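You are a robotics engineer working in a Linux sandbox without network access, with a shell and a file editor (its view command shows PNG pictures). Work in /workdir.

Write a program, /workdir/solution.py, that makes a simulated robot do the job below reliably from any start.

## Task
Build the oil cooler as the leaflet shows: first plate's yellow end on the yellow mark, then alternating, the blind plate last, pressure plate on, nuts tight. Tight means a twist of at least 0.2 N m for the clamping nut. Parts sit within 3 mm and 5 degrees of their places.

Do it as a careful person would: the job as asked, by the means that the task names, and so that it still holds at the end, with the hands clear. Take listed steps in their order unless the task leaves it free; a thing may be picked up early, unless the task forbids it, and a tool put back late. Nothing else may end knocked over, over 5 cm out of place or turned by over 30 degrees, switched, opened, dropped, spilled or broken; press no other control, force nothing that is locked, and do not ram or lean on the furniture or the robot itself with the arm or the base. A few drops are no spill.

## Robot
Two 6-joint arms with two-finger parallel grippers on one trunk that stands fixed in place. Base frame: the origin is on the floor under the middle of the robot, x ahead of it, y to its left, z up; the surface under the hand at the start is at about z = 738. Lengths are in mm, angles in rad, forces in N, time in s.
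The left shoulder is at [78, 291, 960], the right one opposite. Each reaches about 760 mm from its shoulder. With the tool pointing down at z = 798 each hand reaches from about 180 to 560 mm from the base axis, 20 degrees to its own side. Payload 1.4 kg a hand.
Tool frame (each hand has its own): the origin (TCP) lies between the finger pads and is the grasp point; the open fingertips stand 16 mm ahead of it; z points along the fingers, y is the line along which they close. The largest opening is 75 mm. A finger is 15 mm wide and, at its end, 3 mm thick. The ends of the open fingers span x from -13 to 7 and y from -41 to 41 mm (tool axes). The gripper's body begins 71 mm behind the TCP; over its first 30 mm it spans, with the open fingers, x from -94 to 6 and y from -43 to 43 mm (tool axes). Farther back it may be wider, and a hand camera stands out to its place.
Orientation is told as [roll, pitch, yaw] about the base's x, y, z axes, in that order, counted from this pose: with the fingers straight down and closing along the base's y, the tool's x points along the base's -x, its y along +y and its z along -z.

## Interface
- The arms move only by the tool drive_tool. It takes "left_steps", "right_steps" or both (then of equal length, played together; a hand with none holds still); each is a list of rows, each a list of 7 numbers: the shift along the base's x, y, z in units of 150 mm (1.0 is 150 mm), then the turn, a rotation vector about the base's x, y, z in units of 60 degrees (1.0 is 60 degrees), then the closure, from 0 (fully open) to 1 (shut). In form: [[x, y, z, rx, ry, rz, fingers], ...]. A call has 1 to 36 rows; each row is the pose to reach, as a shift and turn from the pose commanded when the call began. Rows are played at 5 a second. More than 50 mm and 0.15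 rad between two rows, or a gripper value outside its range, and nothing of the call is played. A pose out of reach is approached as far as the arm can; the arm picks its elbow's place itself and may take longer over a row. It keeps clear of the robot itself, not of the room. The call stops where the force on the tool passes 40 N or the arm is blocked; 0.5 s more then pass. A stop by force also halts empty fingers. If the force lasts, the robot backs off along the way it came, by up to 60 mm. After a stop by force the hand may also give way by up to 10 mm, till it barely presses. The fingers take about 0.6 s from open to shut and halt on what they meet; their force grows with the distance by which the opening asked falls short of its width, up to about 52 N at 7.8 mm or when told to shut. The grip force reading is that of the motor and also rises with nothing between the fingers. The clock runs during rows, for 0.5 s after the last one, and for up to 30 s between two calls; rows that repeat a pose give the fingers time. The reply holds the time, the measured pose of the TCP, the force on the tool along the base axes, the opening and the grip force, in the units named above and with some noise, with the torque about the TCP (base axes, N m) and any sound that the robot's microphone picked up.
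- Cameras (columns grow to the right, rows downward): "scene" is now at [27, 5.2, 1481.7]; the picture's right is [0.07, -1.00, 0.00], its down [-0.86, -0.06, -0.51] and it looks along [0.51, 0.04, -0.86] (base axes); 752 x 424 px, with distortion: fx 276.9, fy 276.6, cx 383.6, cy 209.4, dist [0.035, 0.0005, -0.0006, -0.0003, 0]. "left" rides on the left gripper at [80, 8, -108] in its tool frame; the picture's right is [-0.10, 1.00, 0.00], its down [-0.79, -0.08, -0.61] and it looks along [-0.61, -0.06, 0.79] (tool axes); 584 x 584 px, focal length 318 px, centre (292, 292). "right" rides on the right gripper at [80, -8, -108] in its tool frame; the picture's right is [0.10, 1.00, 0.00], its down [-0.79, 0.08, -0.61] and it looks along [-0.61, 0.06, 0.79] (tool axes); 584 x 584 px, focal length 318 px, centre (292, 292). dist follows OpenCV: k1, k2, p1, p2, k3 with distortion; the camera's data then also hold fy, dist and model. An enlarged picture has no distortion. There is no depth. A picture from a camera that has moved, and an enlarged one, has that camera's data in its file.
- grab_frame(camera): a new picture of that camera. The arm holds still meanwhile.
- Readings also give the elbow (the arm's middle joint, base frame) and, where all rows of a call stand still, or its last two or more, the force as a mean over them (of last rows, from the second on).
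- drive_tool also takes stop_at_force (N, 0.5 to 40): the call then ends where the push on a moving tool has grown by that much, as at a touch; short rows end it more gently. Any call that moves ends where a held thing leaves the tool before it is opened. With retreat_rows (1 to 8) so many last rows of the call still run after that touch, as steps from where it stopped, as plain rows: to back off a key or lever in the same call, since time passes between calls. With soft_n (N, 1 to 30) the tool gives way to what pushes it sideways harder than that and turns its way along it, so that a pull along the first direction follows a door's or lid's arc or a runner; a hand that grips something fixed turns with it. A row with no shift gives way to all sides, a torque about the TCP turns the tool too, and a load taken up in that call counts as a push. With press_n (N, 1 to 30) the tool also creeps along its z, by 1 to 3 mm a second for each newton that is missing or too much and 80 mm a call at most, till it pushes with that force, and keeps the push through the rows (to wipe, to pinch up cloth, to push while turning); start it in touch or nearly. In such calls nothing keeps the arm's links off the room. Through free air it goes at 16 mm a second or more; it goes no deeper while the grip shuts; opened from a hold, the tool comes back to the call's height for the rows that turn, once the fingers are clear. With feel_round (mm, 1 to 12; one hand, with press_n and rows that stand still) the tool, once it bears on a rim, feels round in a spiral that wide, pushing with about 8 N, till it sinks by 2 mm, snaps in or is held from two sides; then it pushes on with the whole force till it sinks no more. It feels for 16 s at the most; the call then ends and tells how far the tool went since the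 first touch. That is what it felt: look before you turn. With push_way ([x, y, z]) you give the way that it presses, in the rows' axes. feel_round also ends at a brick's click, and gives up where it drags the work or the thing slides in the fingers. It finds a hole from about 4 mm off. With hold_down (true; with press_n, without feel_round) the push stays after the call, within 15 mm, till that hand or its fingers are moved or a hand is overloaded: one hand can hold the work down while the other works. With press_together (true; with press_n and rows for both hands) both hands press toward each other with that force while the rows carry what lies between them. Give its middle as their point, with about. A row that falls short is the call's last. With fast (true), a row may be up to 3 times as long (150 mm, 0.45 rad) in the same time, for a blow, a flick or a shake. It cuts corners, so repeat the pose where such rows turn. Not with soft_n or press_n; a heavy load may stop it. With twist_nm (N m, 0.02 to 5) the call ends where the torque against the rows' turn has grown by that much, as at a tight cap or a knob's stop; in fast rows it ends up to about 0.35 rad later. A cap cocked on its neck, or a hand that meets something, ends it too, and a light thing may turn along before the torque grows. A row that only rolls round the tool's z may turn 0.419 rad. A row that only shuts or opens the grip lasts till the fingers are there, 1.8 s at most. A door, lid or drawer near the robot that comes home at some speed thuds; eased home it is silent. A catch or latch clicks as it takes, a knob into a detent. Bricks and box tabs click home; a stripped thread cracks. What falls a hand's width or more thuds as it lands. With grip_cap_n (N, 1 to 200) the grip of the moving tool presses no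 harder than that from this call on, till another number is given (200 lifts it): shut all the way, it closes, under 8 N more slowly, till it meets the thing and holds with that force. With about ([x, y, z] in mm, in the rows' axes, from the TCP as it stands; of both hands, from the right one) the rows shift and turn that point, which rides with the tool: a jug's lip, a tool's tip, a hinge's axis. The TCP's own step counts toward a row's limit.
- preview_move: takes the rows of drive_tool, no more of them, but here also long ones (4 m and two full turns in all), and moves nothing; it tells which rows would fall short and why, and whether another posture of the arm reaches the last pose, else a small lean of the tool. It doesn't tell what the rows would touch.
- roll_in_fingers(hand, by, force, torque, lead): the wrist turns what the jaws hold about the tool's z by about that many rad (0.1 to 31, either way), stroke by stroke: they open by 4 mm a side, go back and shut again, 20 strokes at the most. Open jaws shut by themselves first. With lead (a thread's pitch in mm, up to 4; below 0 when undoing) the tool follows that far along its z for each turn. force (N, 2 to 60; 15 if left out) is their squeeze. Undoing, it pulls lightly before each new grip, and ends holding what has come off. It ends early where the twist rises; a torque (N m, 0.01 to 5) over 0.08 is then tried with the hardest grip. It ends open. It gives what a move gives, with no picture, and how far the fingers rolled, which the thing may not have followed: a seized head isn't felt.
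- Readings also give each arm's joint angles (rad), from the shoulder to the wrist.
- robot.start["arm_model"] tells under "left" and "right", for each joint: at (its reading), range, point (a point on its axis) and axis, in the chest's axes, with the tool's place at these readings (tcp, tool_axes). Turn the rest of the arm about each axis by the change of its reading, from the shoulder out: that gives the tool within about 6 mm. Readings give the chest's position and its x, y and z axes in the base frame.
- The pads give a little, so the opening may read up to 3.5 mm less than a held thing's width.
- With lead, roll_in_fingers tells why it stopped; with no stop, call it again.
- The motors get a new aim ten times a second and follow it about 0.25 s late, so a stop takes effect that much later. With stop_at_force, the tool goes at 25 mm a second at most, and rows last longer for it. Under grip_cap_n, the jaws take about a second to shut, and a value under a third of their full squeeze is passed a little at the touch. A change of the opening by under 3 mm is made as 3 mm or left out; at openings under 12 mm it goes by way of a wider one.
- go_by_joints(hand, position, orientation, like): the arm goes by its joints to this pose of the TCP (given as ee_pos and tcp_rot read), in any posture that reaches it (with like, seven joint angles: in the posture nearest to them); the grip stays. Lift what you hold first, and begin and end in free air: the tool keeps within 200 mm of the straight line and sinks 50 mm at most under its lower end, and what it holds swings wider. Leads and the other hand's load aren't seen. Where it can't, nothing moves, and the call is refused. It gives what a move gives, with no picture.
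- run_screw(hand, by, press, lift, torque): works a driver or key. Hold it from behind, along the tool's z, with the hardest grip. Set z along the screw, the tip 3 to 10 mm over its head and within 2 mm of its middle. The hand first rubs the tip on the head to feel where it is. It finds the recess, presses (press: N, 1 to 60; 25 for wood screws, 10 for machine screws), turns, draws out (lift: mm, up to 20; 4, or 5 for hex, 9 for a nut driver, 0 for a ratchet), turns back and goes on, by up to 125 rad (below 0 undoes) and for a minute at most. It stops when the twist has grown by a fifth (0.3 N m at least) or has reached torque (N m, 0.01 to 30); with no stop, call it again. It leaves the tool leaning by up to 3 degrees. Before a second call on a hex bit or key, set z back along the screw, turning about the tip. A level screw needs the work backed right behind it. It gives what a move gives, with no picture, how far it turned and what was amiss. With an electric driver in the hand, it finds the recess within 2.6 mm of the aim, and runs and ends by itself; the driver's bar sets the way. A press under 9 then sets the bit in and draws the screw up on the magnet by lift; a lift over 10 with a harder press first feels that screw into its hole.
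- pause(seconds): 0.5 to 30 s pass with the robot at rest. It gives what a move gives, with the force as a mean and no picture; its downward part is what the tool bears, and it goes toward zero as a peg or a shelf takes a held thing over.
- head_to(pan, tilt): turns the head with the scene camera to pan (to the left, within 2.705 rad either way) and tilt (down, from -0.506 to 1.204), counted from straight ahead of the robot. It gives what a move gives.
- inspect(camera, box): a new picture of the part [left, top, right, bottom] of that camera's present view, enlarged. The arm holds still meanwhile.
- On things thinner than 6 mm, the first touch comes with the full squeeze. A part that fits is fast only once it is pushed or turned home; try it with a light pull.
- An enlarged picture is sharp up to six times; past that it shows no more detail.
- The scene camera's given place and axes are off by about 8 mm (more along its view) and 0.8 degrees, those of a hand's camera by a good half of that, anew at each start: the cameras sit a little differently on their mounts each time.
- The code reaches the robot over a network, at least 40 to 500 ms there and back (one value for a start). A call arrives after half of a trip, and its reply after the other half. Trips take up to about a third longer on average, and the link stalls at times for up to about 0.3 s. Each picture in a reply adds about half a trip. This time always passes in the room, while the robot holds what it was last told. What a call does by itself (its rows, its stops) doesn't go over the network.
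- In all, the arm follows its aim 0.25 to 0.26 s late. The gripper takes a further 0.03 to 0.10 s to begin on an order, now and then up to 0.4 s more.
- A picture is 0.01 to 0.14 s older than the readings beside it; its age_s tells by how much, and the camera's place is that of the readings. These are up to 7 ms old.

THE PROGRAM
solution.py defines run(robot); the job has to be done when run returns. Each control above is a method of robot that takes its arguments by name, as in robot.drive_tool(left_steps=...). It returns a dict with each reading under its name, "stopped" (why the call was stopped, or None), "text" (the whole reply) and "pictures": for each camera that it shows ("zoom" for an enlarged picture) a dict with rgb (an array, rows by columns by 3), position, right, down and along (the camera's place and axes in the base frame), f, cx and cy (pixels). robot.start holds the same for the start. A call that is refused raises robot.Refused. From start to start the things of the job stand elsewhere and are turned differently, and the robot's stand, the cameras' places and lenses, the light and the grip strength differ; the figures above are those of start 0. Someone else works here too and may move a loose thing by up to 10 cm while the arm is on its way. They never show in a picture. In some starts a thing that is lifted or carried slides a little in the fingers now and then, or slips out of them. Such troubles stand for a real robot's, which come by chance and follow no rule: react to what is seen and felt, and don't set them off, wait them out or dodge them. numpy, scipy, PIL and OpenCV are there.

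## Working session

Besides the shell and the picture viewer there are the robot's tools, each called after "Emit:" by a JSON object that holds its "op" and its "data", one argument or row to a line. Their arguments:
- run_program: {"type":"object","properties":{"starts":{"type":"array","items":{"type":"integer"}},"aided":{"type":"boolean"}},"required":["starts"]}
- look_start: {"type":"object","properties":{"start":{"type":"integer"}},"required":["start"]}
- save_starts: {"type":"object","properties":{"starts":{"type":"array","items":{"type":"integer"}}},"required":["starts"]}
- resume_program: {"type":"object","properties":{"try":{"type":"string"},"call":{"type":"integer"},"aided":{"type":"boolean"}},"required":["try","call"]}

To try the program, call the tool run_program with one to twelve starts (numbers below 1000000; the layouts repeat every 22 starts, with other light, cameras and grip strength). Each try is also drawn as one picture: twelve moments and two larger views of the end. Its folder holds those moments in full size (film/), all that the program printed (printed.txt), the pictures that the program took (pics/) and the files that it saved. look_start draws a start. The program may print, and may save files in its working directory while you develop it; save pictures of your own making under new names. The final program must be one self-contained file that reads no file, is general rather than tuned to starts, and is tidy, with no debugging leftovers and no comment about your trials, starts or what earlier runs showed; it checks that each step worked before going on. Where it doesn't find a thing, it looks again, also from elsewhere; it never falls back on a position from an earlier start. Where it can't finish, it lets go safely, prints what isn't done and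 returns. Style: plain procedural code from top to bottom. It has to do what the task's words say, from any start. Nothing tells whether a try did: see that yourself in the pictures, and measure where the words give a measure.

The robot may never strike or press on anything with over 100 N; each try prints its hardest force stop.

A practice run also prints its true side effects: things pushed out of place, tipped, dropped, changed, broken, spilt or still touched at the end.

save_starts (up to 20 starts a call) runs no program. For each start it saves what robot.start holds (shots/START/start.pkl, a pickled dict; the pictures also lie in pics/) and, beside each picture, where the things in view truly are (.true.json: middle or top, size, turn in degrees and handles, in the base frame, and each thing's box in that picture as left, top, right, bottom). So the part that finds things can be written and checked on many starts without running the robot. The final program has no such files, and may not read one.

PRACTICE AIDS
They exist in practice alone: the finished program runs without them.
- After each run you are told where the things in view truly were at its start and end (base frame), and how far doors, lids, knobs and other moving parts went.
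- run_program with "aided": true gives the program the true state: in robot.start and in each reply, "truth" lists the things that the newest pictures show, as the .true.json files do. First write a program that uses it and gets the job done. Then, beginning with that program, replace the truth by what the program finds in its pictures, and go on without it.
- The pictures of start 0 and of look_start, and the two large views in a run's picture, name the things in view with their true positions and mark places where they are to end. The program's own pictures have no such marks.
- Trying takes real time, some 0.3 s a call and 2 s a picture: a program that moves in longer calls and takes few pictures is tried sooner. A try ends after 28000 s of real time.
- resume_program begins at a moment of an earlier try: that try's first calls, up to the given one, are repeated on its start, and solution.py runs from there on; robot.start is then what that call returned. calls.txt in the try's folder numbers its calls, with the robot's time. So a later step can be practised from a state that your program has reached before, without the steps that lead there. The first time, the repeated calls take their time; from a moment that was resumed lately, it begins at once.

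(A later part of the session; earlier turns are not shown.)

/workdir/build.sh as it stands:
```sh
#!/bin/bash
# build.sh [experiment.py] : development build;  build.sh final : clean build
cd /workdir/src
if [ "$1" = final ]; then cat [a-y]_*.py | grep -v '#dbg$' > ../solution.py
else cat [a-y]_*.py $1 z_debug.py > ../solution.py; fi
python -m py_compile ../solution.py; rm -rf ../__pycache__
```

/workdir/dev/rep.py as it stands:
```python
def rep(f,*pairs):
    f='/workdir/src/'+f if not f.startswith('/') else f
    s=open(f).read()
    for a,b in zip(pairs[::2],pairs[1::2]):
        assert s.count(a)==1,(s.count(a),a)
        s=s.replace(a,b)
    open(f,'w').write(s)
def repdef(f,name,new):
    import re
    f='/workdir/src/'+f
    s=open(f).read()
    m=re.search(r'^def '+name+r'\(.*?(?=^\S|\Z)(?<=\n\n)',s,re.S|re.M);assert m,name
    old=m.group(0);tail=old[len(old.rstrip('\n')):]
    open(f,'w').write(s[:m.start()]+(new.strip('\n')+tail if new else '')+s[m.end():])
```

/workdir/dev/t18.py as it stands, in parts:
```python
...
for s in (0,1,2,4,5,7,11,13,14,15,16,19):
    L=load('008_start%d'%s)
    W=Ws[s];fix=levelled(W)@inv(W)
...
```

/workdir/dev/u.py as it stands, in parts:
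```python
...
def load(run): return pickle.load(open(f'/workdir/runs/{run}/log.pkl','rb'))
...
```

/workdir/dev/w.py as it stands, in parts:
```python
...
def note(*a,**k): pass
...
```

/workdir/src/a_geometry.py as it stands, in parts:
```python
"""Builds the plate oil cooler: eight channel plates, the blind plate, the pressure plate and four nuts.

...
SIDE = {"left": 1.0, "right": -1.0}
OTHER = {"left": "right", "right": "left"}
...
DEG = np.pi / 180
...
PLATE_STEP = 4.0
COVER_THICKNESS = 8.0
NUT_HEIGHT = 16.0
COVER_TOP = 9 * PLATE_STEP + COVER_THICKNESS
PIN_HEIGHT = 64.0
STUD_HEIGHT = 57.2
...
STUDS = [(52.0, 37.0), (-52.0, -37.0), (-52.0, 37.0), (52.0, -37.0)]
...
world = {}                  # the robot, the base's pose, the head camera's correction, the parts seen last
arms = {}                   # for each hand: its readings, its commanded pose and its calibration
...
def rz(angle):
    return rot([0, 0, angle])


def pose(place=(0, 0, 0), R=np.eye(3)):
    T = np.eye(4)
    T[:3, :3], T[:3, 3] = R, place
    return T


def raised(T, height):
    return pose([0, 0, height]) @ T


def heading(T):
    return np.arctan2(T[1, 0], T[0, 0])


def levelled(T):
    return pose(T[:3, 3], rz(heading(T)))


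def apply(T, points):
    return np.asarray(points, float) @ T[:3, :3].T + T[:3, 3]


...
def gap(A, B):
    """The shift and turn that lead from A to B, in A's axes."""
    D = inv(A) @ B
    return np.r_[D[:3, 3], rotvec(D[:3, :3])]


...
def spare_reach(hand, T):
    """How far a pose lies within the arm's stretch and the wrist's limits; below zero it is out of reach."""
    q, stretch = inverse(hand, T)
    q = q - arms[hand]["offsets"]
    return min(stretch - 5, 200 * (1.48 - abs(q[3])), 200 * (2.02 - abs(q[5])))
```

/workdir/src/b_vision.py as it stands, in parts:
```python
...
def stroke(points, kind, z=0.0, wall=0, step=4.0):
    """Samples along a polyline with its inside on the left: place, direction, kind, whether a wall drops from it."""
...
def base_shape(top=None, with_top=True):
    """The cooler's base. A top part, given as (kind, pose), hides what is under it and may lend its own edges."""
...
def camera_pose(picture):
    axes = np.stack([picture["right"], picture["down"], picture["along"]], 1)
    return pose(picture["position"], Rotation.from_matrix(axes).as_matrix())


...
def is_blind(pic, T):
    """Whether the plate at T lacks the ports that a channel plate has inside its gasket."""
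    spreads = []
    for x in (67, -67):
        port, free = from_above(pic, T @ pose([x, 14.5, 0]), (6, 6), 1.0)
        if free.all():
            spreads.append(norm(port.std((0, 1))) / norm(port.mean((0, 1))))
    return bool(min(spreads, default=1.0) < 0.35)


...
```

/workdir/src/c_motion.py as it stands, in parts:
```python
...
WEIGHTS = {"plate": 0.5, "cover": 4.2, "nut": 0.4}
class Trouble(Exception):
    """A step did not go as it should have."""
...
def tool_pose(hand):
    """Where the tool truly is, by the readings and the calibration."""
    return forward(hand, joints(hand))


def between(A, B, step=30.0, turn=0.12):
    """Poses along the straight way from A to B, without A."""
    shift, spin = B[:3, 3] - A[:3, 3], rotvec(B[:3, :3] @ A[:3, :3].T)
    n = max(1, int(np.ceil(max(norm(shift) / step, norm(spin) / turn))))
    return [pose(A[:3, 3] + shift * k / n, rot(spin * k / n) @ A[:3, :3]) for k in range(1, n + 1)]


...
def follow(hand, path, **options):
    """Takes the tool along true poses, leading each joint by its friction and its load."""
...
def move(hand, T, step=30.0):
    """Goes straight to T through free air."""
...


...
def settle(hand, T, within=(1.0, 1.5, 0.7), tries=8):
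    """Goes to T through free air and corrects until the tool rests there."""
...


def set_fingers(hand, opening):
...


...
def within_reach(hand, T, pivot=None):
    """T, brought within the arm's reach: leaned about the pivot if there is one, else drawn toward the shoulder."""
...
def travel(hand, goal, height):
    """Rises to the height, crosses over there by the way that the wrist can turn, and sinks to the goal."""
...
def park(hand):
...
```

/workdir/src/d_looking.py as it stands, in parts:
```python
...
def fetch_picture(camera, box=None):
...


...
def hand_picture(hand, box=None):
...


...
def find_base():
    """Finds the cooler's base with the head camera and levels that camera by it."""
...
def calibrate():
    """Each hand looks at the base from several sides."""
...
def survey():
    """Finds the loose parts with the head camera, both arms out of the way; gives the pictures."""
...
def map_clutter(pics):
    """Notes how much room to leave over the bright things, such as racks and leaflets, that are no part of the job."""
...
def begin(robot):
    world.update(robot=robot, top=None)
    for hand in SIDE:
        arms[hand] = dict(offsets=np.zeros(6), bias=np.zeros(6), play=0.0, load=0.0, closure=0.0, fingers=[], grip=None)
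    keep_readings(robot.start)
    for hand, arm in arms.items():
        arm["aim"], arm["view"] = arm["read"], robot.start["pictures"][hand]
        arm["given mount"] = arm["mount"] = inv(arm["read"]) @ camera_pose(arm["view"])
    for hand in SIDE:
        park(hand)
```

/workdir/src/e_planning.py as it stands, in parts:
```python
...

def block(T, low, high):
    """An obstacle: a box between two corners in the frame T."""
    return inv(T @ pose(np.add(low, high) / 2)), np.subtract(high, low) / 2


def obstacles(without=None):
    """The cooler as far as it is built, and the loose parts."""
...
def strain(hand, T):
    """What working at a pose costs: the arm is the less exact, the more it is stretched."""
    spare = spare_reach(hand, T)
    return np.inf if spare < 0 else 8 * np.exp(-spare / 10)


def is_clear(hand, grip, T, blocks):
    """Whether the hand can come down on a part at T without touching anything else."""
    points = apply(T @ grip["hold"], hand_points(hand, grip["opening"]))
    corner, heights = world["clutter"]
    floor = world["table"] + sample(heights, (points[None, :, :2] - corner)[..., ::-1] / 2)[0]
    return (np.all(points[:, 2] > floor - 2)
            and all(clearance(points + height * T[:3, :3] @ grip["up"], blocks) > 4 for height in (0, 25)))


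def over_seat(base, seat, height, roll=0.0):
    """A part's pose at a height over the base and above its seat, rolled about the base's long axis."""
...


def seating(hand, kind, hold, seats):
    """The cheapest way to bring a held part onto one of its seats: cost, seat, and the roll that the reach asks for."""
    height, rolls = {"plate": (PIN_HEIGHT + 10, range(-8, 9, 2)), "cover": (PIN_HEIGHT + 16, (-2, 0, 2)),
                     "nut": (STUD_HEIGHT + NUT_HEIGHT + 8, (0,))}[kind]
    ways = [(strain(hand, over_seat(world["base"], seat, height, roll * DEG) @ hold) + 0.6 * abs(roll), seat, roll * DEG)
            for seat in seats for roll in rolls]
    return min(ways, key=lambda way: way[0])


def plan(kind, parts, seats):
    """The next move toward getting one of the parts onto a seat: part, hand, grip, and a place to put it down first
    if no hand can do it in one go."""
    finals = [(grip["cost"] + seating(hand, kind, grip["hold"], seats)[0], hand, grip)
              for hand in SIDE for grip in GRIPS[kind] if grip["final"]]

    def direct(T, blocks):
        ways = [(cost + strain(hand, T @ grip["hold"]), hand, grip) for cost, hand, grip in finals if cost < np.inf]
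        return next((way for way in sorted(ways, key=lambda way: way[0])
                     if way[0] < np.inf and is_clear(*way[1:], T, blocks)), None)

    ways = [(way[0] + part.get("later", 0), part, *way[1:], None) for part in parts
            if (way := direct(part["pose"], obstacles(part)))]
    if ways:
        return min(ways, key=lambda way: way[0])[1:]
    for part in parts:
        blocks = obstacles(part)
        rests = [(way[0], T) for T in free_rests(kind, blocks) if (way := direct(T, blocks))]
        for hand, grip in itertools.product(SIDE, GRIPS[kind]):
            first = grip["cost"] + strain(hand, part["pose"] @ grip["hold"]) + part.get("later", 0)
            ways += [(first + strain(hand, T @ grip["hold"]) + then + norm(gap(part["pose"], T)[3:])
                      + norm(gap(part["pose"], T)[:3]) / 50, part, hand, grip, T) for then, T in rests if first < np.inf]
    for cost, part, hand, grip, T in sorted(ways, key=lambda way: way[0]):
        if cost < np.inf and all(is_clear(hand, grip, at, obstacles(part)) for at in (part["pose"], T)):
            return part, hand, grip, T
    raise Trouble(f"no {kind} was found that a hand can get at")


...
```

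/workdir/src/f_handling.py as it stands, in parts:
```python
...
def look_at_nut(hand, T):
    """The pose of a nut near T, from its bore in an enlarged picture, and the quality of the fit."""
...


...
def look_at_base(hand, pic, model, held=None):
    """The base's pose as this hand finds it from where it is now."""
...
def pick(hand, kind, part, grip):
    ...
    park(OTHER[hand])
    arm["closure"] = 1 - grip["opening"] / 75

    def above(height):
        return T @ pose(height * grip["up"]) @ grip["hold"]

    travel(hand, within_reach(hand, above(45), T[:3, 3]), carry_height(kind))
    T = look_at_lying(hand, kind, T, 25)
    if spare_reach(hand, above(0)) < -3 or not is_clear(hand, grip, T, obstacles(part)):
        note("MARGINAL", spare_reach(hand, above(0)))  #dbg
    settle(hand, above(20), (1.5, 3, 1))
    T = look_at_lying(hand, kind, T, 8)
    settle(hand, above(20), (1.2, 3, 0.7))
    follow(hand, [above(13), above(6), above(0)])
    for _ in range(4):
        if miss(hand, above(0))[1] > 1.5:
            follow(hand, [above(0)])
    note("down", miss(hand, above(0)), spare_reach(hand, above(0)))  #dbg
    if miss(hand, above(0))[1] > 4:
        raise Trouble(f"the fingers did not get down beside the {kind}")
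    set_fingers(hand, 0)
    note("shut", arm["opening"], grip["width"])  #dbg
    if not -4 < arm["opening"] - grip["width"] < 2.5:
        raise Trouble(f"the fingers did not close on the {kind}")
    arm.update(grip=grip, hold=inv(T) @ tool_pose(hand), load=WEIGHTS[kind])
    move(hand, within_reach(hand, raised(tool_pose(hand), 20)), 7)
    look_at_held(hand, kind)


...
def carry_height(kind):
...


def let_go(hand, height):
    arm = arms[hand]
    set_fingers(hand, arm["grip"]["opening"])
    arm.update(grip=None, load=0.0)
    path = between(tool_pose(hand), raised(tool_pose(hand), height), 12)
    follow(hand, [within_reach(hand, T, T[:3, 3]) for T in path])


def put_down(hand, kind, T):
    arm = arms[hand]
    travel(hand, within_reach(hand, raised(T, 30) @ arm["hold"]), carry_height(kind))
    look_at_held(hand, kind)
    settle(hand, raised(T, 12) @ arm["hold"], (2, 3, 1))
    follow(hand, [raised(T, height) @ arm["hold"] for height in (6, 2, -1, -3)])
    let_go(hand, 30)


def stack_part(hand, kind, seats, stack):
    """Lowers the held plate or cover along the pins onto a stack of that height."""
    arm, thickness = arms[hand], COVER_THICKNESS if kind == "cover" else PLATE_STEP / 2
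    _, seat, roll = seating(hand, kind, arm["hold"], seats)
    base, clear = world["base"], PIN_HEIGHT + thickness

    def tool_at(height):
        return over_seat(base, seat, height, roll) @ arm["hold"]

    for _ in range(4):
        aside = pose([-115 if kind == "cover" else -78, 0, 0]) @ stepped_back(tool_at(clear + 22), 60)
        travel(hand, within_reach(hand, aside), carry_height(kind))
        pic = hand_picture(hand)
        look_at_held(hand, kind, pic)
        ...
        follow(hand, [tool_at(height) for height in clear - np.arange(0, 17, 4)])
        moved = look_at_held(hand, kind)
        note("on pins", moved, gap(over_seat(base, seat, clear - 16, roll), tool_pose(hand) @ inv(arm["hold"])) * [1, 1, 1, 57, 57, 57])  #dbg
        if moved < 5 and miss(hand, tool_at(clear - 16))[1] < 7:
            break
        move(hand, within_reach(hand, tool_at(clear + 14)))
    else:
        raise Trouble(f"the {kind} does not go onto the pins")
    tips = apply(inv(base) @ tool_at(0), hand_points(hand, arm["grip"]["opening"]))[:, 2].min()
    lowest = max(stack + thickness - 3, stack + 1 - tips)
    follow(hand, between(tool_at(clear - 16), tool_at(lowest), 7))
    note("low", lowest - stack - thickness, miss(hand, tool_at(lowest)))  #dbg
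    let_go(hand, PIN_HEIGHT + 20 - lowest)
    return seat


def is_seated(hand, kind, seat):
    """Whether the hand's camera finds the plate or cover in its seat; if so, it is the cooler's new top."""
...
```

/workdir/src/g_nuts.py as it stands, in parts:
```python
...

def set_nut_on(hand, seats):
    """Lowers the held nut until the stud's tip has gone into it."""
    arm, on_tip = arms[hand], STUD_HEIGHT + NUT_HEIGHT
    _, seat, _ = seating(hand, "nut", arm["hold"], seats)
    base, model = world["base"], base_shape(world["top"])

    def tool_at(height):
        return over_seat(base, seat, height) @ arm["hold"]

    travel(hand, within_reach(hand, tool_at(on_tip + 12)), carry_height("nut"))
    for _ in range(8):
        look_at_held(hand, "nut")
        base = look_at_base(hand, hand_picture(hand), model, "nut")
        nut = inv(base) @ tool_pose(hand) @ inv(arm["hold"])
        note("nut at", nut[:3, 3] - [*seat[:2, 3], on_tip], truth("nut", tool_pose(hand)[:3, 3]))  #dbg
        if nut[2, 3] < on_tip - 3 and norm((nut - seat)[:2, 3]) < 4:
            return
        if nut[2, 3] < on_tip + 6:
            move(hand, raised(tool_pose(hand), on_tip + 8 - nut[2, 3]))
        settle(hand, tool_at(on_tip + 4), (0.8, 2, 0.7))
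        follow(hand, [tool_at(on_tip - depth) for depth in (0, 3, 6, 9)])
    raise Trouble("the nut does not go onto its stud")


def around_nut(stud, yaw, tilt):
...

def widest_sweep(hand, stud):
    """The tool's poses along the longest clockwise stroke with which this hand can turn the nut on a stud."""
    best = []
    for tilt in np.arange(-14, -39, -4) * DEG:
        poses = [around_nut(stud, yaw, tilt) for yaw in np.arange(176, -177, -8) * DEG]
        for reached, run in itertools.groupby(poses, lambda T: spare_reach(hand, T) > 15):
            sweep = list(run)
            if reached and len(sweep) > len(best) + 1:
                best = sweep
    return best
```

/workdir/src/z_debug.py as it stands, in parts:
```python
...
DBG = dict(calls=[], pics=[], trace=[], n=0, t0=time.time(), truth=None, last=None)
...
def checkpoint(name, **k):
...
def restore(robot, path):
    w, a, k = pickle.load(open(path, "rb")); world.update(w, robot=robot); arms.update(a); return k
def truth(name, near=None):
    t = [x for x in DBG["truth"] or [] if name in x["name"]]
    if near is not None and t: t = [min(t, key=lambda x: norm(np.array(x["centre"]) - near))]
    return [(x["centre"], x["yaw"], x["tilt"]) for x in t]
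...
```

```bash
cd /workdir/dev && cat > ed.py <<'E'
from rep import *
rep('g_nuts.py','''            return
        if nut[2, 3] < on_tip + 6''','''            return let_go(hand, 0)
        if nut[2, 3] < on_tip + 6''')
repdef('g_nuts.py','widest_sweep','''
def widest_sweep(stud):
    """The hand that can turn the nut on a stud the farthest in one stroke, and its poses along that stroke."""
    best = None, []
    for tilt, hand in itertools.product(np.arange(-14, -39, -4) * DEG, SIDE):
        poses = [around_nut(stud, yaw, tilt) for yaw in np.arange(np.pi, -np.pi, -SWEEP_STEP)]
        for reached, stretch in itertools.groupby(poses, lambda T: spare_reach(hand, T) > 15):
            sweep = list(stretch)
            if reached and len(sweep) > len(best[1]) + 1:
                best = hand, sweep
    if len(best[1]) < 4:
        raise Trouble("no hand can turn the nut")
    return best


def reach_around(hand, sweep):
    """Brings the open fingers around a nut on its stud, to the beginning of their stroke."""
    if norm(gap(sweep[0], tool_pose(hand))[:3]) > 25:
        rise(OTHER[hand])
        park(OTHER[hand])
        rise(hand)
        arms[hand]["closure"] = 1 - NUT_OPENING / 75
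        middle = sweep[len(sweep) // 3]
        travel(hand, within_reach(hand, raised(middle, 28)), carry_height("nut"))
        settle(hand, raised(middle, 24), (2, 3, 1))
        move(hand, middle, 10)
    nearest = int(np.argmin([norm(gap(T, tool_pose(hand))[3:]) for T in sweep]))
    follow(hand, between(tool_pose(hand), sweep[nearest]) + sweep[:nearest][::-1])
    settle(hand, sweep[0], (2, 2.5, 1), 3)


def turn_nut(hand, sweep, opening, twist):
    """One clockwise stroke. Tells by how much it turned the nut, and whether it ended because of the twist."""
    reach_around(hand, sweep)
    set_fingers(hand, opening)
    if not 22.5 < arms[hand]["opening"] < 28.5:
        raise Trouble("the fingers did not close on the nut")
    start, twisted = heading(tool_pose(hand)), False
    try:
        follow(hand, sweep, twist_nm=twist)
    except Trouble as stop:
        twisted = "torque" in str(stop)
        if not twisted:
            raise
    turned = (start - heading(tool_pose(hand)) + 1) % (2 * np.pi) - 1
    note("stroke", turned / DEG, twisted, arms[hand]["torque"], DBG["last"][hand + "_grasp_force"])  #dbg
    set_fingers(hand, NUT_OPENING)
    return turned, twisted


def gap_under_nut(hand, stud):
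    """How far the nut on a stud stands over the cover."""
    base = look_at_base(hand, hand_picture(hand), base_shape(world["top"]))
    seat = base @ pose([*stud, COVER_TOP + NUT_HEIGHT])
    T, quality = look_at_nut(hand, raised(seat, 3))
    off = gap(seat, T)
    note("GAP", off * [1, 1, 1, 57, 57, 57], quality, truth("nut", seat[:3, 3]))  #dbg
    if quality < 0.6 or norm(off[:2]) > 5:
        raise Trouble("the nut is not seen on its stud")
    sight = apply(inv(seat) @ tool_pose(hand) @ arms[hand]["mount"], [0, 0, 0]) - off[:3]
    return off[2] - sight[2] * (off[:2] @ sight[:2]) / (sight[:2] @ sight[:2])


def run_nut_down(stud):
    """Turns a nut down until it is about to touch the cover."""
    hand, sweep = widest_sweep(stud)
    for _ in range(5):
        reach_around(hand, sweep[len(sweep) // 2:])
        to_go = (gap_under_nut(hand, stud) - 0.5) / PITCH * 2 * np.pi
        if to_go < np.pi:
            return
        while to_go > 3 * SWEEP_STEP:
            turned, twisted = turn_nut(hand, sweep[:int(to_go / SWEEP_STEP) + 1], 20, 0.12)
            to_go = 0 if twisted else to_go - turned
    raise Trouble("the nut does not run down its stud")


def tighten_nut(stud):
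    """Turns a nut until it resists with the twist that makes it tight; tells how far it still went."""
    (hand, sweep), total = widest_sweep(stud), 0.0
    sweep = sweep[max(0, len(sweep) // 2 - 6):][:13]
    for stroke_number in range(14):
        turned, twisted = turn_nut(hand, sweep, 0, TWIST if stroke_number < 8 else 0.75 * TWIST)
        total += turned
        if twisted and turned < 10 * DEG and gap_under_nut(hand, stud) < 2.5:
            return total
    raise Trouble("the nut does not get tight")


def tighten_nuts():
    """Goes round the nuts crosswise until none of them gives any more."""
    for _ in range(4):
        if max(tighten_nut(stud) for stud in STUDS) < 15 * DEG:
            return
    raise Trouble("the nuts do not stay tight")
''')
rep('g_nuts.py','''def set_nut_on''','''PITCH = 1.25
NUT_OPENING = 40.0
SWEEP_STEP = 8 * DEG
TWIST = 0.35                # N m; tight is 0.2


def set_nut_on''')
rep('f_handling.py','''        note("MARGINAL", spare_reach(hand, above(0)))  #dbg
''','''        note("MARGINAL", spare_reach(hand, above(0)))  #dbg
        raise Trouble(f"the {kind} has been moved out of this hand's reach")
''','''not is_clear(hand, grip, T, obstacles(part)):''','''not is_clear(hand, grip, T, obstacles(part), -2):''','< -3 or','< -4 or',
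'''def put_down(''','''def rise(hand):
    """Lifts the hand straight up, clear of the cooler's pins."""
    now = tool_pose(hand)
    height = carry_height("nut") - 10 - now[2, 3]
    if height > 10:
        follow(hand, [within_reach(hand, T, T[:3, 3]) for T in between(now, raised(now, height), 15)])


def put_down(''','''    path = between(tool_pose(hand), raised(tool_pose(hand), height), 12)
    follow(hand, [within_reach(hand, T, T[:3, 3]) for T in path])
''','','def let_go(hand, height)','def let_go(hand)','''    let_go(hand, 30)
''','''    let_go(hand)
    rise(hand, T[2, 3] + 45)
''','''    let_go(hand, PIN_HEIGHT + 20 - lowest)
''','''    let_go(hand)
    rise(hand)
''')
repdef('f_handling.py','rise','''
def rise(hand, height=None):
    """Lifts the hand straight up to a height, or clear of the cooler's pins."""
    now = tool_pose(hand)
    lift = (height or carry_height("nut") - 12) - now[2, 3]
    if lift > 8:
        follow(hand, [within_reach(hand, T, T[:3, 3]) for T in between(now, raised(now, lift), 12)])
''')
rep('g_nuts.py','return let_go(hand, 0)','let_go(hand)\n            return')
rep('e_planning.py','def is_clear(hand, grip, T, blocks):','def is_clear(hand, grip, T, blocks, margin=4.0):','floor - 2)','floor + margin - 6)','blocks) > 4 for','blocks) > margin for')
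E
python ed.py; cat > ../src/h_job.py <<'E'

# ---------------------------------------------------------------- the job

def clear_hands():
    """Puts back what a hand still holds, and takes both hands away."""
    for hand, arm in arms.items():
        if arm["grip"] and arm["opening"] > arm["grip"]["width"] - 5:
            rise(hand)
            put_down(hand, *arm["taken"])
        arm.update(grip=None, load=0.0)
        set_fingers(hand, min(75, arm["opening"] + 12))
        rise(hand)
        park(hand)


def fit_part(kind, blind, seats):
    """Brings a part onto one of its seats. After any trouble it looks over the table anew and tries again."""
    for _ in range(10):
        try:
            parts = [part for part in world["parts"][kind] if part["blind"] == blind]
            part, hand, grip, rest = plan(kind, parts, seats)
            note("PLAN", kind, seats[0][:3, 3], part["pose"], hand, grip["hold"], rest if rest is not None else "")  #dbg
            pick(hand, kind, part, grip)
            if rest is not None:
                put_down(hand, kind, rest)
                part["pose"] = rest
                continue
            world["parts"][kind] = [other for other in world["parts"][kind] if other is not part]
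            if kind == "nut":
                set_nut_on(hand, seats)
                return
            if is_seated(hand, kind, stack_part(hand, kind, seats)):
                return
            raise Trouble(f"the {kind} is not in its seat")
        except Trouble as trouble:
            print(f"Looking again: {trouble}.")
            note("TROUBLE", trouble, truth(""))  #dbg
            clear_hands()
            survey()
    raise Trouble(f"the {kind} could not be put in place")


def fit_nut(stud):
    fit_part("nut", False, [pose([*stud, COVER_TOP + NUT_HEIGHT], rz(turn * DEG)) for turn in range(0, 360, 15)])
    run_nut_down(stud)


def get_ready():
    for hand in SIDE:
        park(hand)
    find_base()
    calibrate()
    map_clutter(survey())
    plates, covers = [[part["pose"] for part in world["parts"][kind]] for kind in ("plate", "cover")]
    world["rests"] = {"plate": plates, "cover": covers, "nut": [
        T @ pose([x, 0, NUT_HEIGHT - COVER_THICKNESS]) for T in covers for x in (-60, 0, 60)]}


def run(robot):
    begin(robot)
    steps = [("finding the parts", get_ready, ())]
    for k in range(9):
        seat = pose([0, 0, (k + 0.5) * PLATE_STEP], rz(k * np.pi))
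        steps.append((f"channel plate {k + 1}" if k < 8 else "the blind plate", fit_part, ("plate", k == 8, [seat])))
    seats = [pose([0, 0, COVER_TOP], rz(turn)) for turn in (0, np.pi)]
    steps.append(("the pressure plate", fit_part, ("cover", False, seats)))
    steps += [(f"nut {k + 1}", fit_nut, (stud,)) for k, stud in enumerate(STUDS)]
    steps.append(("tightening the nuts", tighten_nuts, ()))
    steps = steps[resumed(robot):]  #dbg
    try:
        while steps:
            _, step, arguments = steps[0]
            step(*arguments)
            del steps[0]
            checkpoint(16 - len(steps))  #dbg
    except (Trouble, robot.Refused) as trouble:
        print(f"Stopped: {trouble}. Not done: {', '.join(step[0] for step in steps)}.")
    try:
        clear_hands()
    except (Trouble, robot.Refused) as trouble:
        print(f"The hands could not be taken away: {trouble}.")
    fetch_picture("scene"); note("FINAL", truth("plate"), truth("nut"))  #dbg
E
cat > ed.py <<'E'
from rep import *
rep('d_looking.py','''@ camera_pose(arm["view"])
    for hand in SIDE:
        park(hand)
''','''@ camera_pose(arm["view"])
''')
rep('f_handling.py','def stack_part(hand, kind, seats, stack):','def stack_part(hand, kind, seats):','along the pins onto a stack of that height.','along the pins onto the stack; tells onto which seat.',
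'''    base, clear = world["base"], PIN_HEIGHT + thickness
''','''    base, clear, stack = world["base"], PIN_HEIGHT + thickness, seat[2, 3] - thickness
''','load=WEIGHTS[kind])','load=WEIGHTS[kind], taken=(kind, T))')
rep('z_debug.py','def truth(','''RESUME = None
def resumed(robot):
    if RESUME is None: return 0
    restore(robot, "/workdir/runs/%s/state_%d.pkl" % RESUME[:2]); DBG["n"] = RESUME[2]; return RESUME[1]
def truth(''')
rep('e_planning.py','''    ways = [(way[0] + part.get("later", 0), part,''','''    def distance(part):
        return norm((world["base"] @ seats[0] - part["pose"])[:3, 3]) / 30

    ways = [(way[0] + distance(part), part,''',''' + part.get("later", 0)
''','''
''')
E
python ed.py
cat > t21.py <<'E'
from w import *
Ws=pickle.load(open('t9.pkl','rb'))
for h in SIDE: arms[h]=dict(offsets=np.zeros(6))
for s in Ws:
    L=load('008_start%d'%s);tr=L[0]['truth'];B=levelled(Ws[s]);table=[t for t in tr if t['name']=='blind plate'][0]['centre'][2]-16;B[2,3]=table+52
    P=lambda t,z:pose([*t['centre'][:2],table+z],rz(t['yaw']*DEG+np.pi))
    world.update(base=B,table=table,top=None,clutter=(np.zeros(2),np.zeros((3,3),np.float32)),parts=dict(plate=[dict(pose=P(t,16),blind='blind' in t['name']) for t in tr if t['name'] in('blind plate','channel plate')],cover=[dict(pose=P(t,8),blind=False) for t in tr if 'pressure' in t['name']],nut=[dict(pose=P(t,16),blind=False) for t in tr if 'nut' in t['name']]))
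    plates, covers = [[part["pose"] for part in world["parts"][kind]] for kind in ("plate", "cover")]
    world["rests"] = {"plate": plates, "cover": covers, "nut": [T @ pose([x, 0, 8]) for T in covers for x in (-60, 0, 60)]}
    steps=[('plate',k==8,[pose([0,0,4*k+2],rz(k*np.pi))]) for k in range(9)]+[('cover',False,[pose([0,0,44],rz(a)) for a in (0,np.pi)])]+[('nut',False,[pose([*u,60],rz(a*DEG)) for a in range(0,360,15)]) for u in STUDS]
    out=[];t0=time.time()
    for kind,blind,seats in steps:
        for i in range(3):
            try: part,hand,grip,rest=plan(kind,[p for p in world['parts'][kind] if p['blind']==blind],seats)
            except Trouble as e: out.append('FAIL');break
            if rest is not None: out.append('%s>(%d)'%(hand[0],spare_reach(hand,part['pose']@grip['hold'])));part['pose']=rest;continue
            c,seat,roll=seating(hand,kind,grip['hold'],seats)
            out.append('%s t%d l%d r%d s%.0f|'%(hand[0].upper(),round(np.arcsin(-grip['hold'][2,0])/DEG),round(np.arccos(grip['up'][2])/DEG),round(roll/DEG),c-.6*abs(roll/DEG)))
            world['parts'][kind]=[p for p in world['parts'][kind] if p is not part]
            if kind!='nut':world['top']=kind,seat
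            break
    print(s,B[:2,3].round(),' '.join(out).replace(' l0','').replace(' r0',''),[len(widest_sweep(u)[1]) for u in STUDS],round(time.time()-t0))
E
python t21.py
```

```text
0 [488.  65.] L t20 s0| L t20 s0| L t20 s0| R t26 r-6 s2| L t26 s0| R t26 l5 r-2 s2| R t31 l5 s1| l>(14) L t20 s0| l>(17) L t20 s0| L t20 s0| L t15 s0| R t28 s1| R t15 s1| L t15 s1| [28, 16, 27, 21] 3
1 [532.  21.] L t31 r-4 s2| L t31 r-4 s2| R t31 r-8 s1| R t31 r-8 s1| L t31 l5 s1| R t26 l5 r-6 s1| r>(19) R t31 r-8 s1| l>(19) L t31 r-4 s2| r>(20) R t31 r-8 s1| L t45 s1| L t15 s0| R t34 s0| R t22 s0| L t28 s1| [25, 13, 20, 14] 3
2 [522.  99.] L t26 s0| L t26 s0| L t26 s0| r>(128) L t31 s0| L t31 l5 s0| r>(21) L t31 s0| l>(18) L t20 s1| r>(20) L t31 s0| l>(15) L t20 s1| L t25 s1| L t15 s0| R t40 s1| R t28 s0| L t22 s0| [27, 13, 20, 20] 6
4 [519.  19.] L t31 r-2 s1| L t26 r-4 s1| R t31 r-2 s2| L t31 r-2 s1| R t31 r-2 s2| R t20 l5 r-6 s2| r>(17) R t31 r-2 s2| l>(21) L t26 r-4 s1| r>(8) R t31 r-2 s2| R t45 s0| L t15 s0| R t28 s0| R t15 s0| L t28 s0| [27, 15, 21, 16] 3
5 [535.  24.] L t31 r-2 s2| L t31 r-2 s2| L t31 r-2 s2| R t31 r-8 s4| R t31 l5 r-4 s2| R t31 r-8 s4| l>(17) L t31 r-2 s2| r>(19) R t31 r-8 s4| l>(20) L t31 r-2 s2| L t45 s0| L t15 s0| R t34 s0| R t22 s0| L t28 s0| [25, 11, 18, 14] 3
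7 [554.   1.] L t31 r-8 s2| L t31 r-8 s2| L t31 r-8 s2| R t31 r-8 s5| R t31 r-8 s5| r>(14) R t31 r-8 s5| l>(14) L t31 r-8 s2| r>(8) R t31 r-8 s5| l>(10) L t31 r-8 s2| L t45 r-2 s1| L t22 s0| R t34 s1| R t22 s0| L t34 s0| [19, 11, 19, 12] 3
11 [498. -13.] R t31 s0| R t31 s0| L t31 s1| R t31 s0| L t31 s1| L t20 r-6 s2| r>(23) R t31 s0| l>(16) L t20 r-6 s2| r>(15) R t31 s0| R t35 s0| L t15 s0| R t22 s1| R t15 s0| L t28 s0| [28, 17, 28, 16] 3
13 [488.  74.] L t20 s0| L t20 s0| L t20 s0| R t26 r-8 s2| L t26 s0| R t31 r-4 s2| l>(16) L t20 s0| r>(19) L t26 s0| l>(22) L t20 s0| L t20 s0| L t15 s0| R t28 s1| R t15 s1| L t15 s0| [28, 16, 27, 23] 3
14 [514.  93.] L t20 s1| L t20 s1| L t20 s1| L t14 l5 r-8 s8| L t31 l5 s0| r>(25) L t26 s0| l>(21) L t20 s1| r>(18) L t26 s0| l>(18) L t20 s1| L t25 s1| L t15 s0| R t40 s0| R t28 s0| L t40 s0| [27, 15, 24, 18] 4
15 [497.  60.] L t20 s0| L t20 s0| L t20 s0| R t31 r-4 s1| L t31 s0| R t26 r-8 s1| R t31 l5 s1| l>(21) L t14 s1| l>(12) L t20 s0| L t20 s1| L t15 s0| R t28 s1| R t15 s1| L t15 s1| [28, 16, 25, 19] 2
16 [ 499. -178.] R t20 s0| R t20 s0| R t20 s0| R t20 s0| R t20 s0| R t31 l5 s0| l>(33) R t20 s0| l>(18) R t20 s1| r>(23) R t20 s0| R t20 s0| R t15 s0| R t15 s0| R t40 s0| L t40 s6| [28, 28, 28, 21] 4
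19 [536. 112.] L t31 s2| L t31 s2| L t31 s2| L t26 r-2 s1| L t14 r-8 s1| r>(60) L t14 r-8 s1| r>(18) L t31 s2| l>(18) L t26 r-2 s1| l>(10) L t14 r-4 s2| L t45 s1| L t15 s0| R t40 s1| R t28 s1| L t34 s0| [28, 14, 23, 16] 4
```

```bash
cd /workdir/dev && cat > ed.py <<'E'
from rep import *
rep('e_planning.py','def seating(hand, kind, hold, seats):','def seating(hand, kind, hold, seats, height=None):','''    height, rolls = {"plate": (PIN_HEIGHT + 10, range(-8, 9, 2)), "cover": (PIN_HEIGHT + 16, (-2, 0, 2)),
                     "nut": (STUD_HEIGHT + NUT_HEIGHT + 8, (0,))}[kind]
    ways = [(strain(hand, over_seat(world["base"], seat, height, roll * DEG) @ hold) + 0.6 * abs(roll), seat, roll * DEG)
            for seat in seats for roll in rolls]
''','''    above, rolls = {"plate": (PIN_HEIGHT + 10, range(-8, 9)), "cover": (PIN_HEIGHT + 16, range(-2, 3)),
                    "nut": (STUD_HEIGHT + NUT_HEIGHT + 8, (0,))}[kind]
    ways = [(strain(hand, over_seat(world["base"], seat, height or above, roll * DEG) @ hold) + 0.6 * abs(roll),
             seat, roll * DEG) for seat in seats for roll in rolls]
''')
rep('f_handling.py','''    tips = apply(inv(base) @ tool_at(0)''','''    on_pins, roll = tool_at(clear - 16), seating(hand, kind, arm["hold"], [seat], seat[2, 3] + 8)[2]
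    tips = apply(inv(base) @ tool_at(0)''','between(tool_at(clear - 16), tool_at(lowest), 7)','between(on_pins, tool_at(lowest), 7)')
rep('e_planning.py','return np.inf if spare < 0 else 8 * np.exp(-spare / 10)','return OUT_OF_REACH - 10 * spare if spare < 0 else 8 * np.exp(-spare / 10)',
'def block(','OUT_OF_REACH = 1000.0       # the least that a pose costs which the arm cannot take\n\n\ndef block(')
s=open('/workdir/src/e_planning.py').read().replace('< np.inf','< OUT_OF_REACH');open('/workdir/src/e_planning.py','w').write(s)
E
python ed.py; cd ..; ./build.sh
```

```text
(no output)
```

Emit:
{"op": "run_program", "data": {
  "starts": [1,2],
  "aided": true
}}

```text
start 1: the program ran to its end; ended at 432 s after 295 calls; force stops 0; side effects: none; picture: runs/020_start1/film.png
truly, at the start (base frame, mm): channel plate middle [407.0, 267.0, 760.0], turned -94.0 degrees; channel plate middle [495.0, 260.0, 760.0], turned -94.0 degrees; channel plate middle [583.0, 253.0, 760.0], turned -94.0 degrees; channel plate middle [670.0, 246.0, 760.0], turned -94.0 degrees; channel plate middle [364.0, -228.0, 760.0], turned -91.0 degrees; channel plate middle [452.0, -231.0, 760.0], turned -91.0 degrees; channel plate middle [540.0, -233.0, 760.0], turned -91.0 degrees; channel plate middle [628.0, -235.0, 760.0], turned -91.0 degrees; blind plate middle [652.0, -27.0, 760.0], turned -94.0 degrees; pressure plate middle [403.0, 3.0, 761.0], turned -86.0 degrees; clamping nut middle [428.0, 442.0, 752.0], turned 93.0 degrees; clamping nut middle [612.0, 384.0, 752.0], turned -79.0 degrees; clamping nut middle [425.0, -384.0, 752.0], turned -110.0 degrees; clamping nut middle [527.0, -369.0, 752.0], turned -82.0 degrees; distance tube middle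 [459.0, -458.0, 826.0], turned -92.0 degrees; drive shaft middle [457.0, -516.0, 831.0], turned -92.0 degrees
truly, at the end (base frame, mm): channel plate middle [534.0, 19.0, 802.0], turned 88.0 degrees; channel plate middle [534.0, 18.0, 798.0], turned -92.0 degrees; channel plate middle [536.0, 19.0, 814.0], turned -92.0 degrees; channel plate middle [535.0, 19.0, 822.0], turned -92.0 degrees; channel plate middle [536.0, 17.0, 818.0], turned 88.0 degrees; channel plate middle [534.0, 18.0, 810.0], turned 88.0 degrees; channel plate middle [535.0, 17.0, 806.0], turned -92.0 degrees; channel plate middle [623.0, -236.0, 760.0], turned -74.0 degrees; blind plate middle [652.0, -27.0, 760.0], turned -94.0 degrees; pressure plate middle [403.0, 3.0, 761.0], turned -86.0 degrees; clamping nut middle [428.0, 442.0, 752.0], turned 93.0 degrees; clamping nut middle [612.0, 384.0, 752.0], turned -79.0 degrees; clamping nut middle [425.0, -384.0, 752.0], turned -110.0 degrees; clamping nut middle [527.0, -369.0, 752.0], turned -82.0 degrees; retaining cap middle [357.0, -600.0, 752.0], turned -92.0 degrees; distance tube middle [455.0, -574.0, 826.0], turned -92.0 degrees
Looking again: the fingers did not close on the plate.
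Looking again: no plate was found that a hand can get at.
Looking again: no plate was found that a hand can get at.
Looking again: no plate was found that a hand can get at.
Looking again: no plate was found that a hand can get at.
Looking again: no plate was found that a hand can get at.
Looking again: no plate was found that a hand can get at.
Looking again: no plate was found that a hand can get at.
Looking again: no plate was found that a hand can get at.
Looking again: no plate was found that a hand can get at.
Looking again: no plate was found that a hand can get at.
Stopped: the plate could not be put in place. Not done: channel plate 8, the blind plate, the pressure plate, nut 1, nut 2, nut 3, nut 4, tightening the nuts.

start 2: the program ran to its end; ended at 359 s after 214 calls; force stops 0; side effects: none; picture: runs/020_start2/film.png
truly, at the start (base frame, mm): channel plate middle [374.0, 324.0, 760.0], turned -88.0 degrees; channel plate middle [462.0, 327.0, 760.0], turned -88.0 degrees; channel plate middle [550.0, 330.0, 760.0], turned -88.0 degrees; channel plate middle [638.0, 332.0, 760.0], turned -88.0 degrees; channel plate middle [393.0, -157.0, 760.0], turned -80.0 degrees; channel plate middle [480.0, -141.0, 760.0], turned -80.0 degrees; channel plate middle [566.0, -125.0, 760.0], turned -80.0 degrees; channel plate middle [653.0, -109.0, 760.0], turned -80.0 degrees; blind plate middle [647.0, 119.0, 760.0], turned -80.0 degrees; pressure plate middle [376.0, 81.0, 761.0], turned -85.0 degrees; clamping nut middle [433.0, 477.0, 752.0], turned 38.0 degrees; clamping nut middle [494.0, 499.0, 752.0], turned -89.0 degrees; clamping nut middle [414.0, -295.0, 752.0], turned -110.0 degrees; clamping nut middle [525.0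, -319.0, 752.0], turned -86.0 degrees; distance tube middle [518.0, -377.0, 826.0], turned -85.0 degrees; drive shaft middle [523.0, -435.0, 831.0], turned -85.0 degrees
truly, at the end (base frame, mm): channel plate middle [531.0, 105.0, 806.0], turned -85.0 degrees; channel plate middle [532.0, 105.0, 802.0], turned 95.0 degrees; channel plate middle [533.0, 105.0, 798.0], turned -85.0 degrees; channel plate middle [638.0, 332.0, 760.0], turned -88.0 degrees; channel plate middle [533.0, 104.0, 810.0], turned 95.0 degrees; channel plate middle [533.0, 106.0, 814.0], turned -85.0 degrees; channel plate middle [392.0, -158.0, 760.0], turned 100.0 degrees; channel plate middle [653.0, -109.0, 760.0], turned -80.0 degrees; blind plate middle [647.0, 119.0, 760.0], turned -80.0 degrees; pressure plate middle [376.0, 81.0, 761.0], turned -85.0 degrees; clamping nut middle [433.0, 477.0, 752.0], turned 38.0 degrees; clamping nut middle [494.0, 499.0, 752.0], turned -89.0 degrees; clamping nut middle [414.0, -295.0, 752.0], turned -110.0 degrees; clamping nut middle [525.0, -319.0, 752.0], turned -86.0 degrees; retaining cap middle [435.0, -532.0, 752.0], turned -85.0 degrees; bronze bush middle [440.0, -662.0, 759.0], turned -85.0 degrees
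Looking again: the left arm was stopped: stopped in row 5 (left hand): the held thing left the tool; the commanded pose is now the measured one.
Looking again: the plate is not seen in the fingers.
Stopped: the left arm was stopped: stopped in row 1 (left hand): the held thing left the tool; the commanded pose is now the measured one. Not done: channel plate 6, channel plate 7, channel plate 8, the blind plate, the pressure plate, nut 1, nut 2, nut 3, nut 4, tightening the nuts.
```

```bash
cd /workdir; cat > dev/sum.sh <<'E'
#!/bin/bash
for d in /workdir/runs/$1*; do echo "== $d"; cat $d/printed.txt | cut -c1-200 | tail -${2:-6}; grep -E 'SOUND|MARGINAL|END|Error|force passed' $d/notes.txt | cut -c1-200; done
E
chmod +x dev/sum.sh; dev/sum.sh 020
```

```text
== /workdir/runs/020_start1
Looking again: no plate was found that a hand can get at.
Looking again: no plate was found that a hand can get at.
Looking again: no plate was found that a hand can get at.
Looking again: no plate was found that a hand can get at.
Looking again: no plate was found that a hand can get at.
Stopped: the plate could not be put in place. Not done: channel plate 8, the blind plate, the pressure plate, nut 1, nut 2, nut 3, nut 4, tightening the nuts.
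[c295 p108 417s] END 432.00
== /workdir/runs/020_start2
Looking again: the left arm was stopped: stopped in row 5 (left hand): the held thing left the tool; the commanded pose is now the measured one.
Looking again: the plate is not seen in the fingers.
Stopped: the left arm was stopped: stopped in row 1 (left hand): the held thing left the tool; the commanded pose is now the measured one. Not done: channel plate 6, channel plate 7, channel plate 8, 
[c214 p72 309s] END 358.80
```

```bash
cd /workdir; cat > dev/n.sh <<'E'
#!/bin/bash
# n.sh RUN from to : notes between call numbers
grep -E '^\[c' /workdir/runs/$1/notes.txt | awk -v a=$2 -v b=$3 '{n=substr($1,3)+0; if(n>=a&&n<=b)print}' | sed -E 's/  +/ /g' | cut -c1-${4:-200}
E
chmod +x dev/n.sh; grep -E 'SEATED|hover|low|on pins' runs/020_start1/notes.txt | sed -E 's/  +/ /g' | cut -c1-90; grep -n -m1 -B6 TROUBLE runs/020_start1/notes.txt | sed -E 's/  +/ /g'| cut -c1-220; echo; grep -E '^\[c' runs/020_start2/notes.txt | tail -32 | sed -E 's/  +/ /g'| cut -c1-200
```

```text
[c49 p24 55s] hover [0.51 1.31 0.18] 20.56 -6.00
[c51 p25 57s] on pins 0.42 [-0.35 -0.34 0.5 -0.06 0.13 0.08]
[c52 p25 59s] low 8.13 [1.31 2.4 0.12]
[c56 p26 62s] SEATED? [-0.74 0.16 -0.35 0.36 0.18 -0.02] 0.83 (((535.00, 18.00, 798.00), -
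[c77 p31 89s] hover [0.32 0.6 0.15] 20.07 -6.00
[c79 p32 92s] on pins 0.81 [-0.41 0.76 -1.13 0.06 -0.06 0.07]
[c80 p32 93s] low 9.26 [0.36 0.73 0.17]
[c84 p33 97s] SEATED? [-0.42 -0.76 -0.23 0. 0.04 -0.07] 0.91 (((534.00, 19.00, 802.00), 88
[c104 p38 121s] hover [0.35 1.4 0.08] 16.45 -7.00
[c106 p39 123s] on pins 0.41 [-0.56 0.24 0.2 -0.17 0.19 -0.05]
[c107 p39 124s] low 10.28 [1.47 2.64 0.35]
[c111 p40 127s] SEATED? [-0.88 -0.36 -0.02 -0.1 -0.05 0.13] 0.87 (((535.00, 18.00, 806.00)
[c125 p45 150s] hover [0.77 0.01 0.08] 17.61 -8.00
[c127 p46 153s] on pins 0.14 [ 0.17 0.78 0.82 0.37 -0.03 0.09]
[c128 p46 155s] low 9.13 [0.91 1.91 0.32]
[c132 p47 159s] SEATED? [ 0.92 -0.38 0.01 0.4 0.07 0.36] 0.87 (((534.00, 18.00, 810.00), 8
[c149 p52 182s] hover [0.83 1.17 0.07] 18.70 0.00
[c151 p53 185s] on pins 0.15 [-0.02 -1.07 2.5 -0.57 0.18 -0.09]
[c152 p53 187s] low 13.42 [0.42 1.74 0.29]
[c156 p54 190s] SEATED? [ 0.3 -1.06 -0.43 0.3 0.24 -0.02] 0.86 (((536.00, 19.00, 814.00), 
[c172 p59 216s] hover [0.77 0.01 0.19] 17.11 -6.00
[c174 p60 219s] on pins 0.52 [ 0.28 0.57 1.02 -0.08 -0.13 0.05]
[c175 p60 221s] low 13.84 [1.59 1.51 0.08]
[c179 p61 224s] SEATED? [ 1.06 1.01 -0.15 0.18 0.04 0. ] 0.85 (((536.00, 17.00, 818.00), 8
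[c234 p75 297s] hover [0.67 0.05 0.21] 20.29 -5.00
[c236 p76 300s] on pins 0.23 [ 0.32 -0.8 1.19 -0.25 0.03 0.06]
[c237 p76 302s] low 9.92 [0.82 1.99 0.51]
[c241 p77 307s] SEATED? [ 0.01 -0.43 -0.37 0.39 0.27 -0.13] 0.85 (((535.00, 19.00, 822.00)
122-[c179 p61 224s] CHECKPOINT 7
123-[c179 p61 224s] PLAN plate [ 0. 0. 26.] [ 627.51 -236.66 764.74 -0.03 -0.05 88.69] right [ -91.15 18.74 5.74 -170.86 9.88 -178.42] [ 539.56 -234.47 764.92 -0.04 -0.07 88.68]
124-[c181 p62 227s] lying plate (([ 0.02 1.25 -2.98 0.02 0.05 0.01], 0.97))
125-[c183 p63 228s] lying plate (([ 0.34 -0.05 -0.08 -0.02 0.1 -0.07], 0.99))
126-[c187 p63 232s] down [3.74 1.25 0.81] 21.27
127-[c188 p63 232s] shut 0.00 23.31
128:[c188 p63 232s] TROUBLE the fingers did not close on the plate (((534.00, 19.00, 802.00), 88.00, 0), ((534.00, 18.00, 798.00), -92.00, 0), ((536.00, 19.00, 814.00), -92.00, 0), ((670.00, 246.00, 760.00), -94.00, 0), 

[c160 p57 224s] held plate [ 0.05 0.02 0.03 -0.07 0.01 0.02] 0.80 57.10
[c160 p57 224s] on pins 0.17 [-0.25 0.06 1.08 -0.08 0.25 0.05]
[c161 p57 226s] low 12.67 [0.49 0.85 0.1 ]
[c165 p58 229s] base [-0.11 0.39 -0.44 0.27 -0.04 -0.37] 0.78
[c165 p58 229s] SEATED? [ 0.39 -0.5 0.1 0.28 0.37 0.02] 0.80 (((533.00, 106.00, 814.00), -85.00, 0))
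[c165 p58 229s] CHECKPOINT 6
[c165 p58 230s] PLAN plate [ 0. 0. 22.] [ 566.46 -117.85 765.62 -0.02 -0.03 101.57] right [ -3.27 0.77 3.8 -174.68 19.92 -178.18] [ 393.96 -152.84 766.24 -0.05 -0.02 -78.46]
[c168 p59 236s] lying plate (([ 0.47 0.3 -1.79 0.02 -0.33 -0.03], 0.91))
[c170 p60 237s] lying plate (([ 0.16 -0. -0.32 -0. 0.01 -0.02], 0.90))
[c172 p60 238s] down [1.77 0.61 0.35] 18.08
[c173 p60 240s] shut 57.10 57.78
[c175 p61 243s] held plate [0.59 1.67 0.14 0.21 0.08 0.22] 0.84 57.10
[c177 p62 254s] held plate [-0.43 0.09 0.22 -0.19 0.13 -0.13] 0.88 57.10
[c181 p62 260s] PLAN plate [ 0. 0. 22.] [ 393.96 -152.84 766.24 -0.05 -0.02 -78.46] left [ -5.48 0. 6.06 180. 31. 180. ] 
[c184 p63 266s] lying plate (([ 1.86 -4.1 0.72 0. -0.84 -0.46], 0.88))
[c186 p64 267s] lying plate (([-0.42 0.03 -0.2 -0.1 -0.09 0.01], 0.86))
[c187 p64 268s] down [0.49 0.87 0.2 ] 53.04
[c188 p64 270s] shut 56.90 58.00
[c190 p65 273s] held plate [-0.21 0.06 -0.35 -0.05 0.21 0.03] 0.83 56.90
[c191 p65 275s] STOPPED left time_s: 317.2
[c191 p65 275s] TROUBLE the left arm was stopped: stopped in row 5 (left hand): the held thing left the tool; the commanded pose is now the measured one (((531.00, 105.00, 806.00), -85.00, 0), ((532.0
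[c197 p68 287s] SURVEY ((plate, (([643.07 127.34 764.26 -0.04 -0.03 101.63], True), ([ 394.63 -154.1 765.9 0.01 -0.02 -78.73], False), ([629.32 340.46 764.52 -0.06 0.07 92.81], False), ([ 652.45 -100.
[c197 p68 288s] PLAN plate [ 0. 0. 22.] [ 394.63 -154.1 765.9 0.01 -0.02 -78.73] left [ -5.48 0. 6.06 180. 31. 180. ] 
[c199 p69 293s] lying plate (([ 5.47 -5.61 0.82 -0.13 -0.06 -0.37], 0.72))
[c201 p70 295s] lying plate (([-4.08 0.35 0.49 -0.1 -0.78 0.05], 0.84))
[c205 p70 297s] down [0.36 1.49 0.15] 51.65
[c206 p70 299s] shut 56.90 58.00
[c208 p71 302s] held plate [-1.85 -1.16 -9.11 -3.57 -6.49 -1.89] 0.27 58.10
[c208 p71 302s] TROUBLE the plate is not seen in the fingers (((531.00, 105.00, 806.00), -85.00, 0), ((532.00, 105.00, 802.00), 95.00, 0), ((533.00, 105.00, 798.00), -85.00, 0), ((638.00, 332.00, 760.
[c209 p71 303s] STOPPED left time_s: 348.3
[c214 p72 309s] FINAL (((531.00, 105.00, 806.00), -85.00, 0), ((532.00, 105.00, 802.00), 95.00, 0), ((533.00, 105.00, 798.00), -85.00, 0), ((638.00, 332.00, 760.00), -88.00, 0), ((533.00, 104.00, 810.
[c214 p72 309s] END 358.80
```

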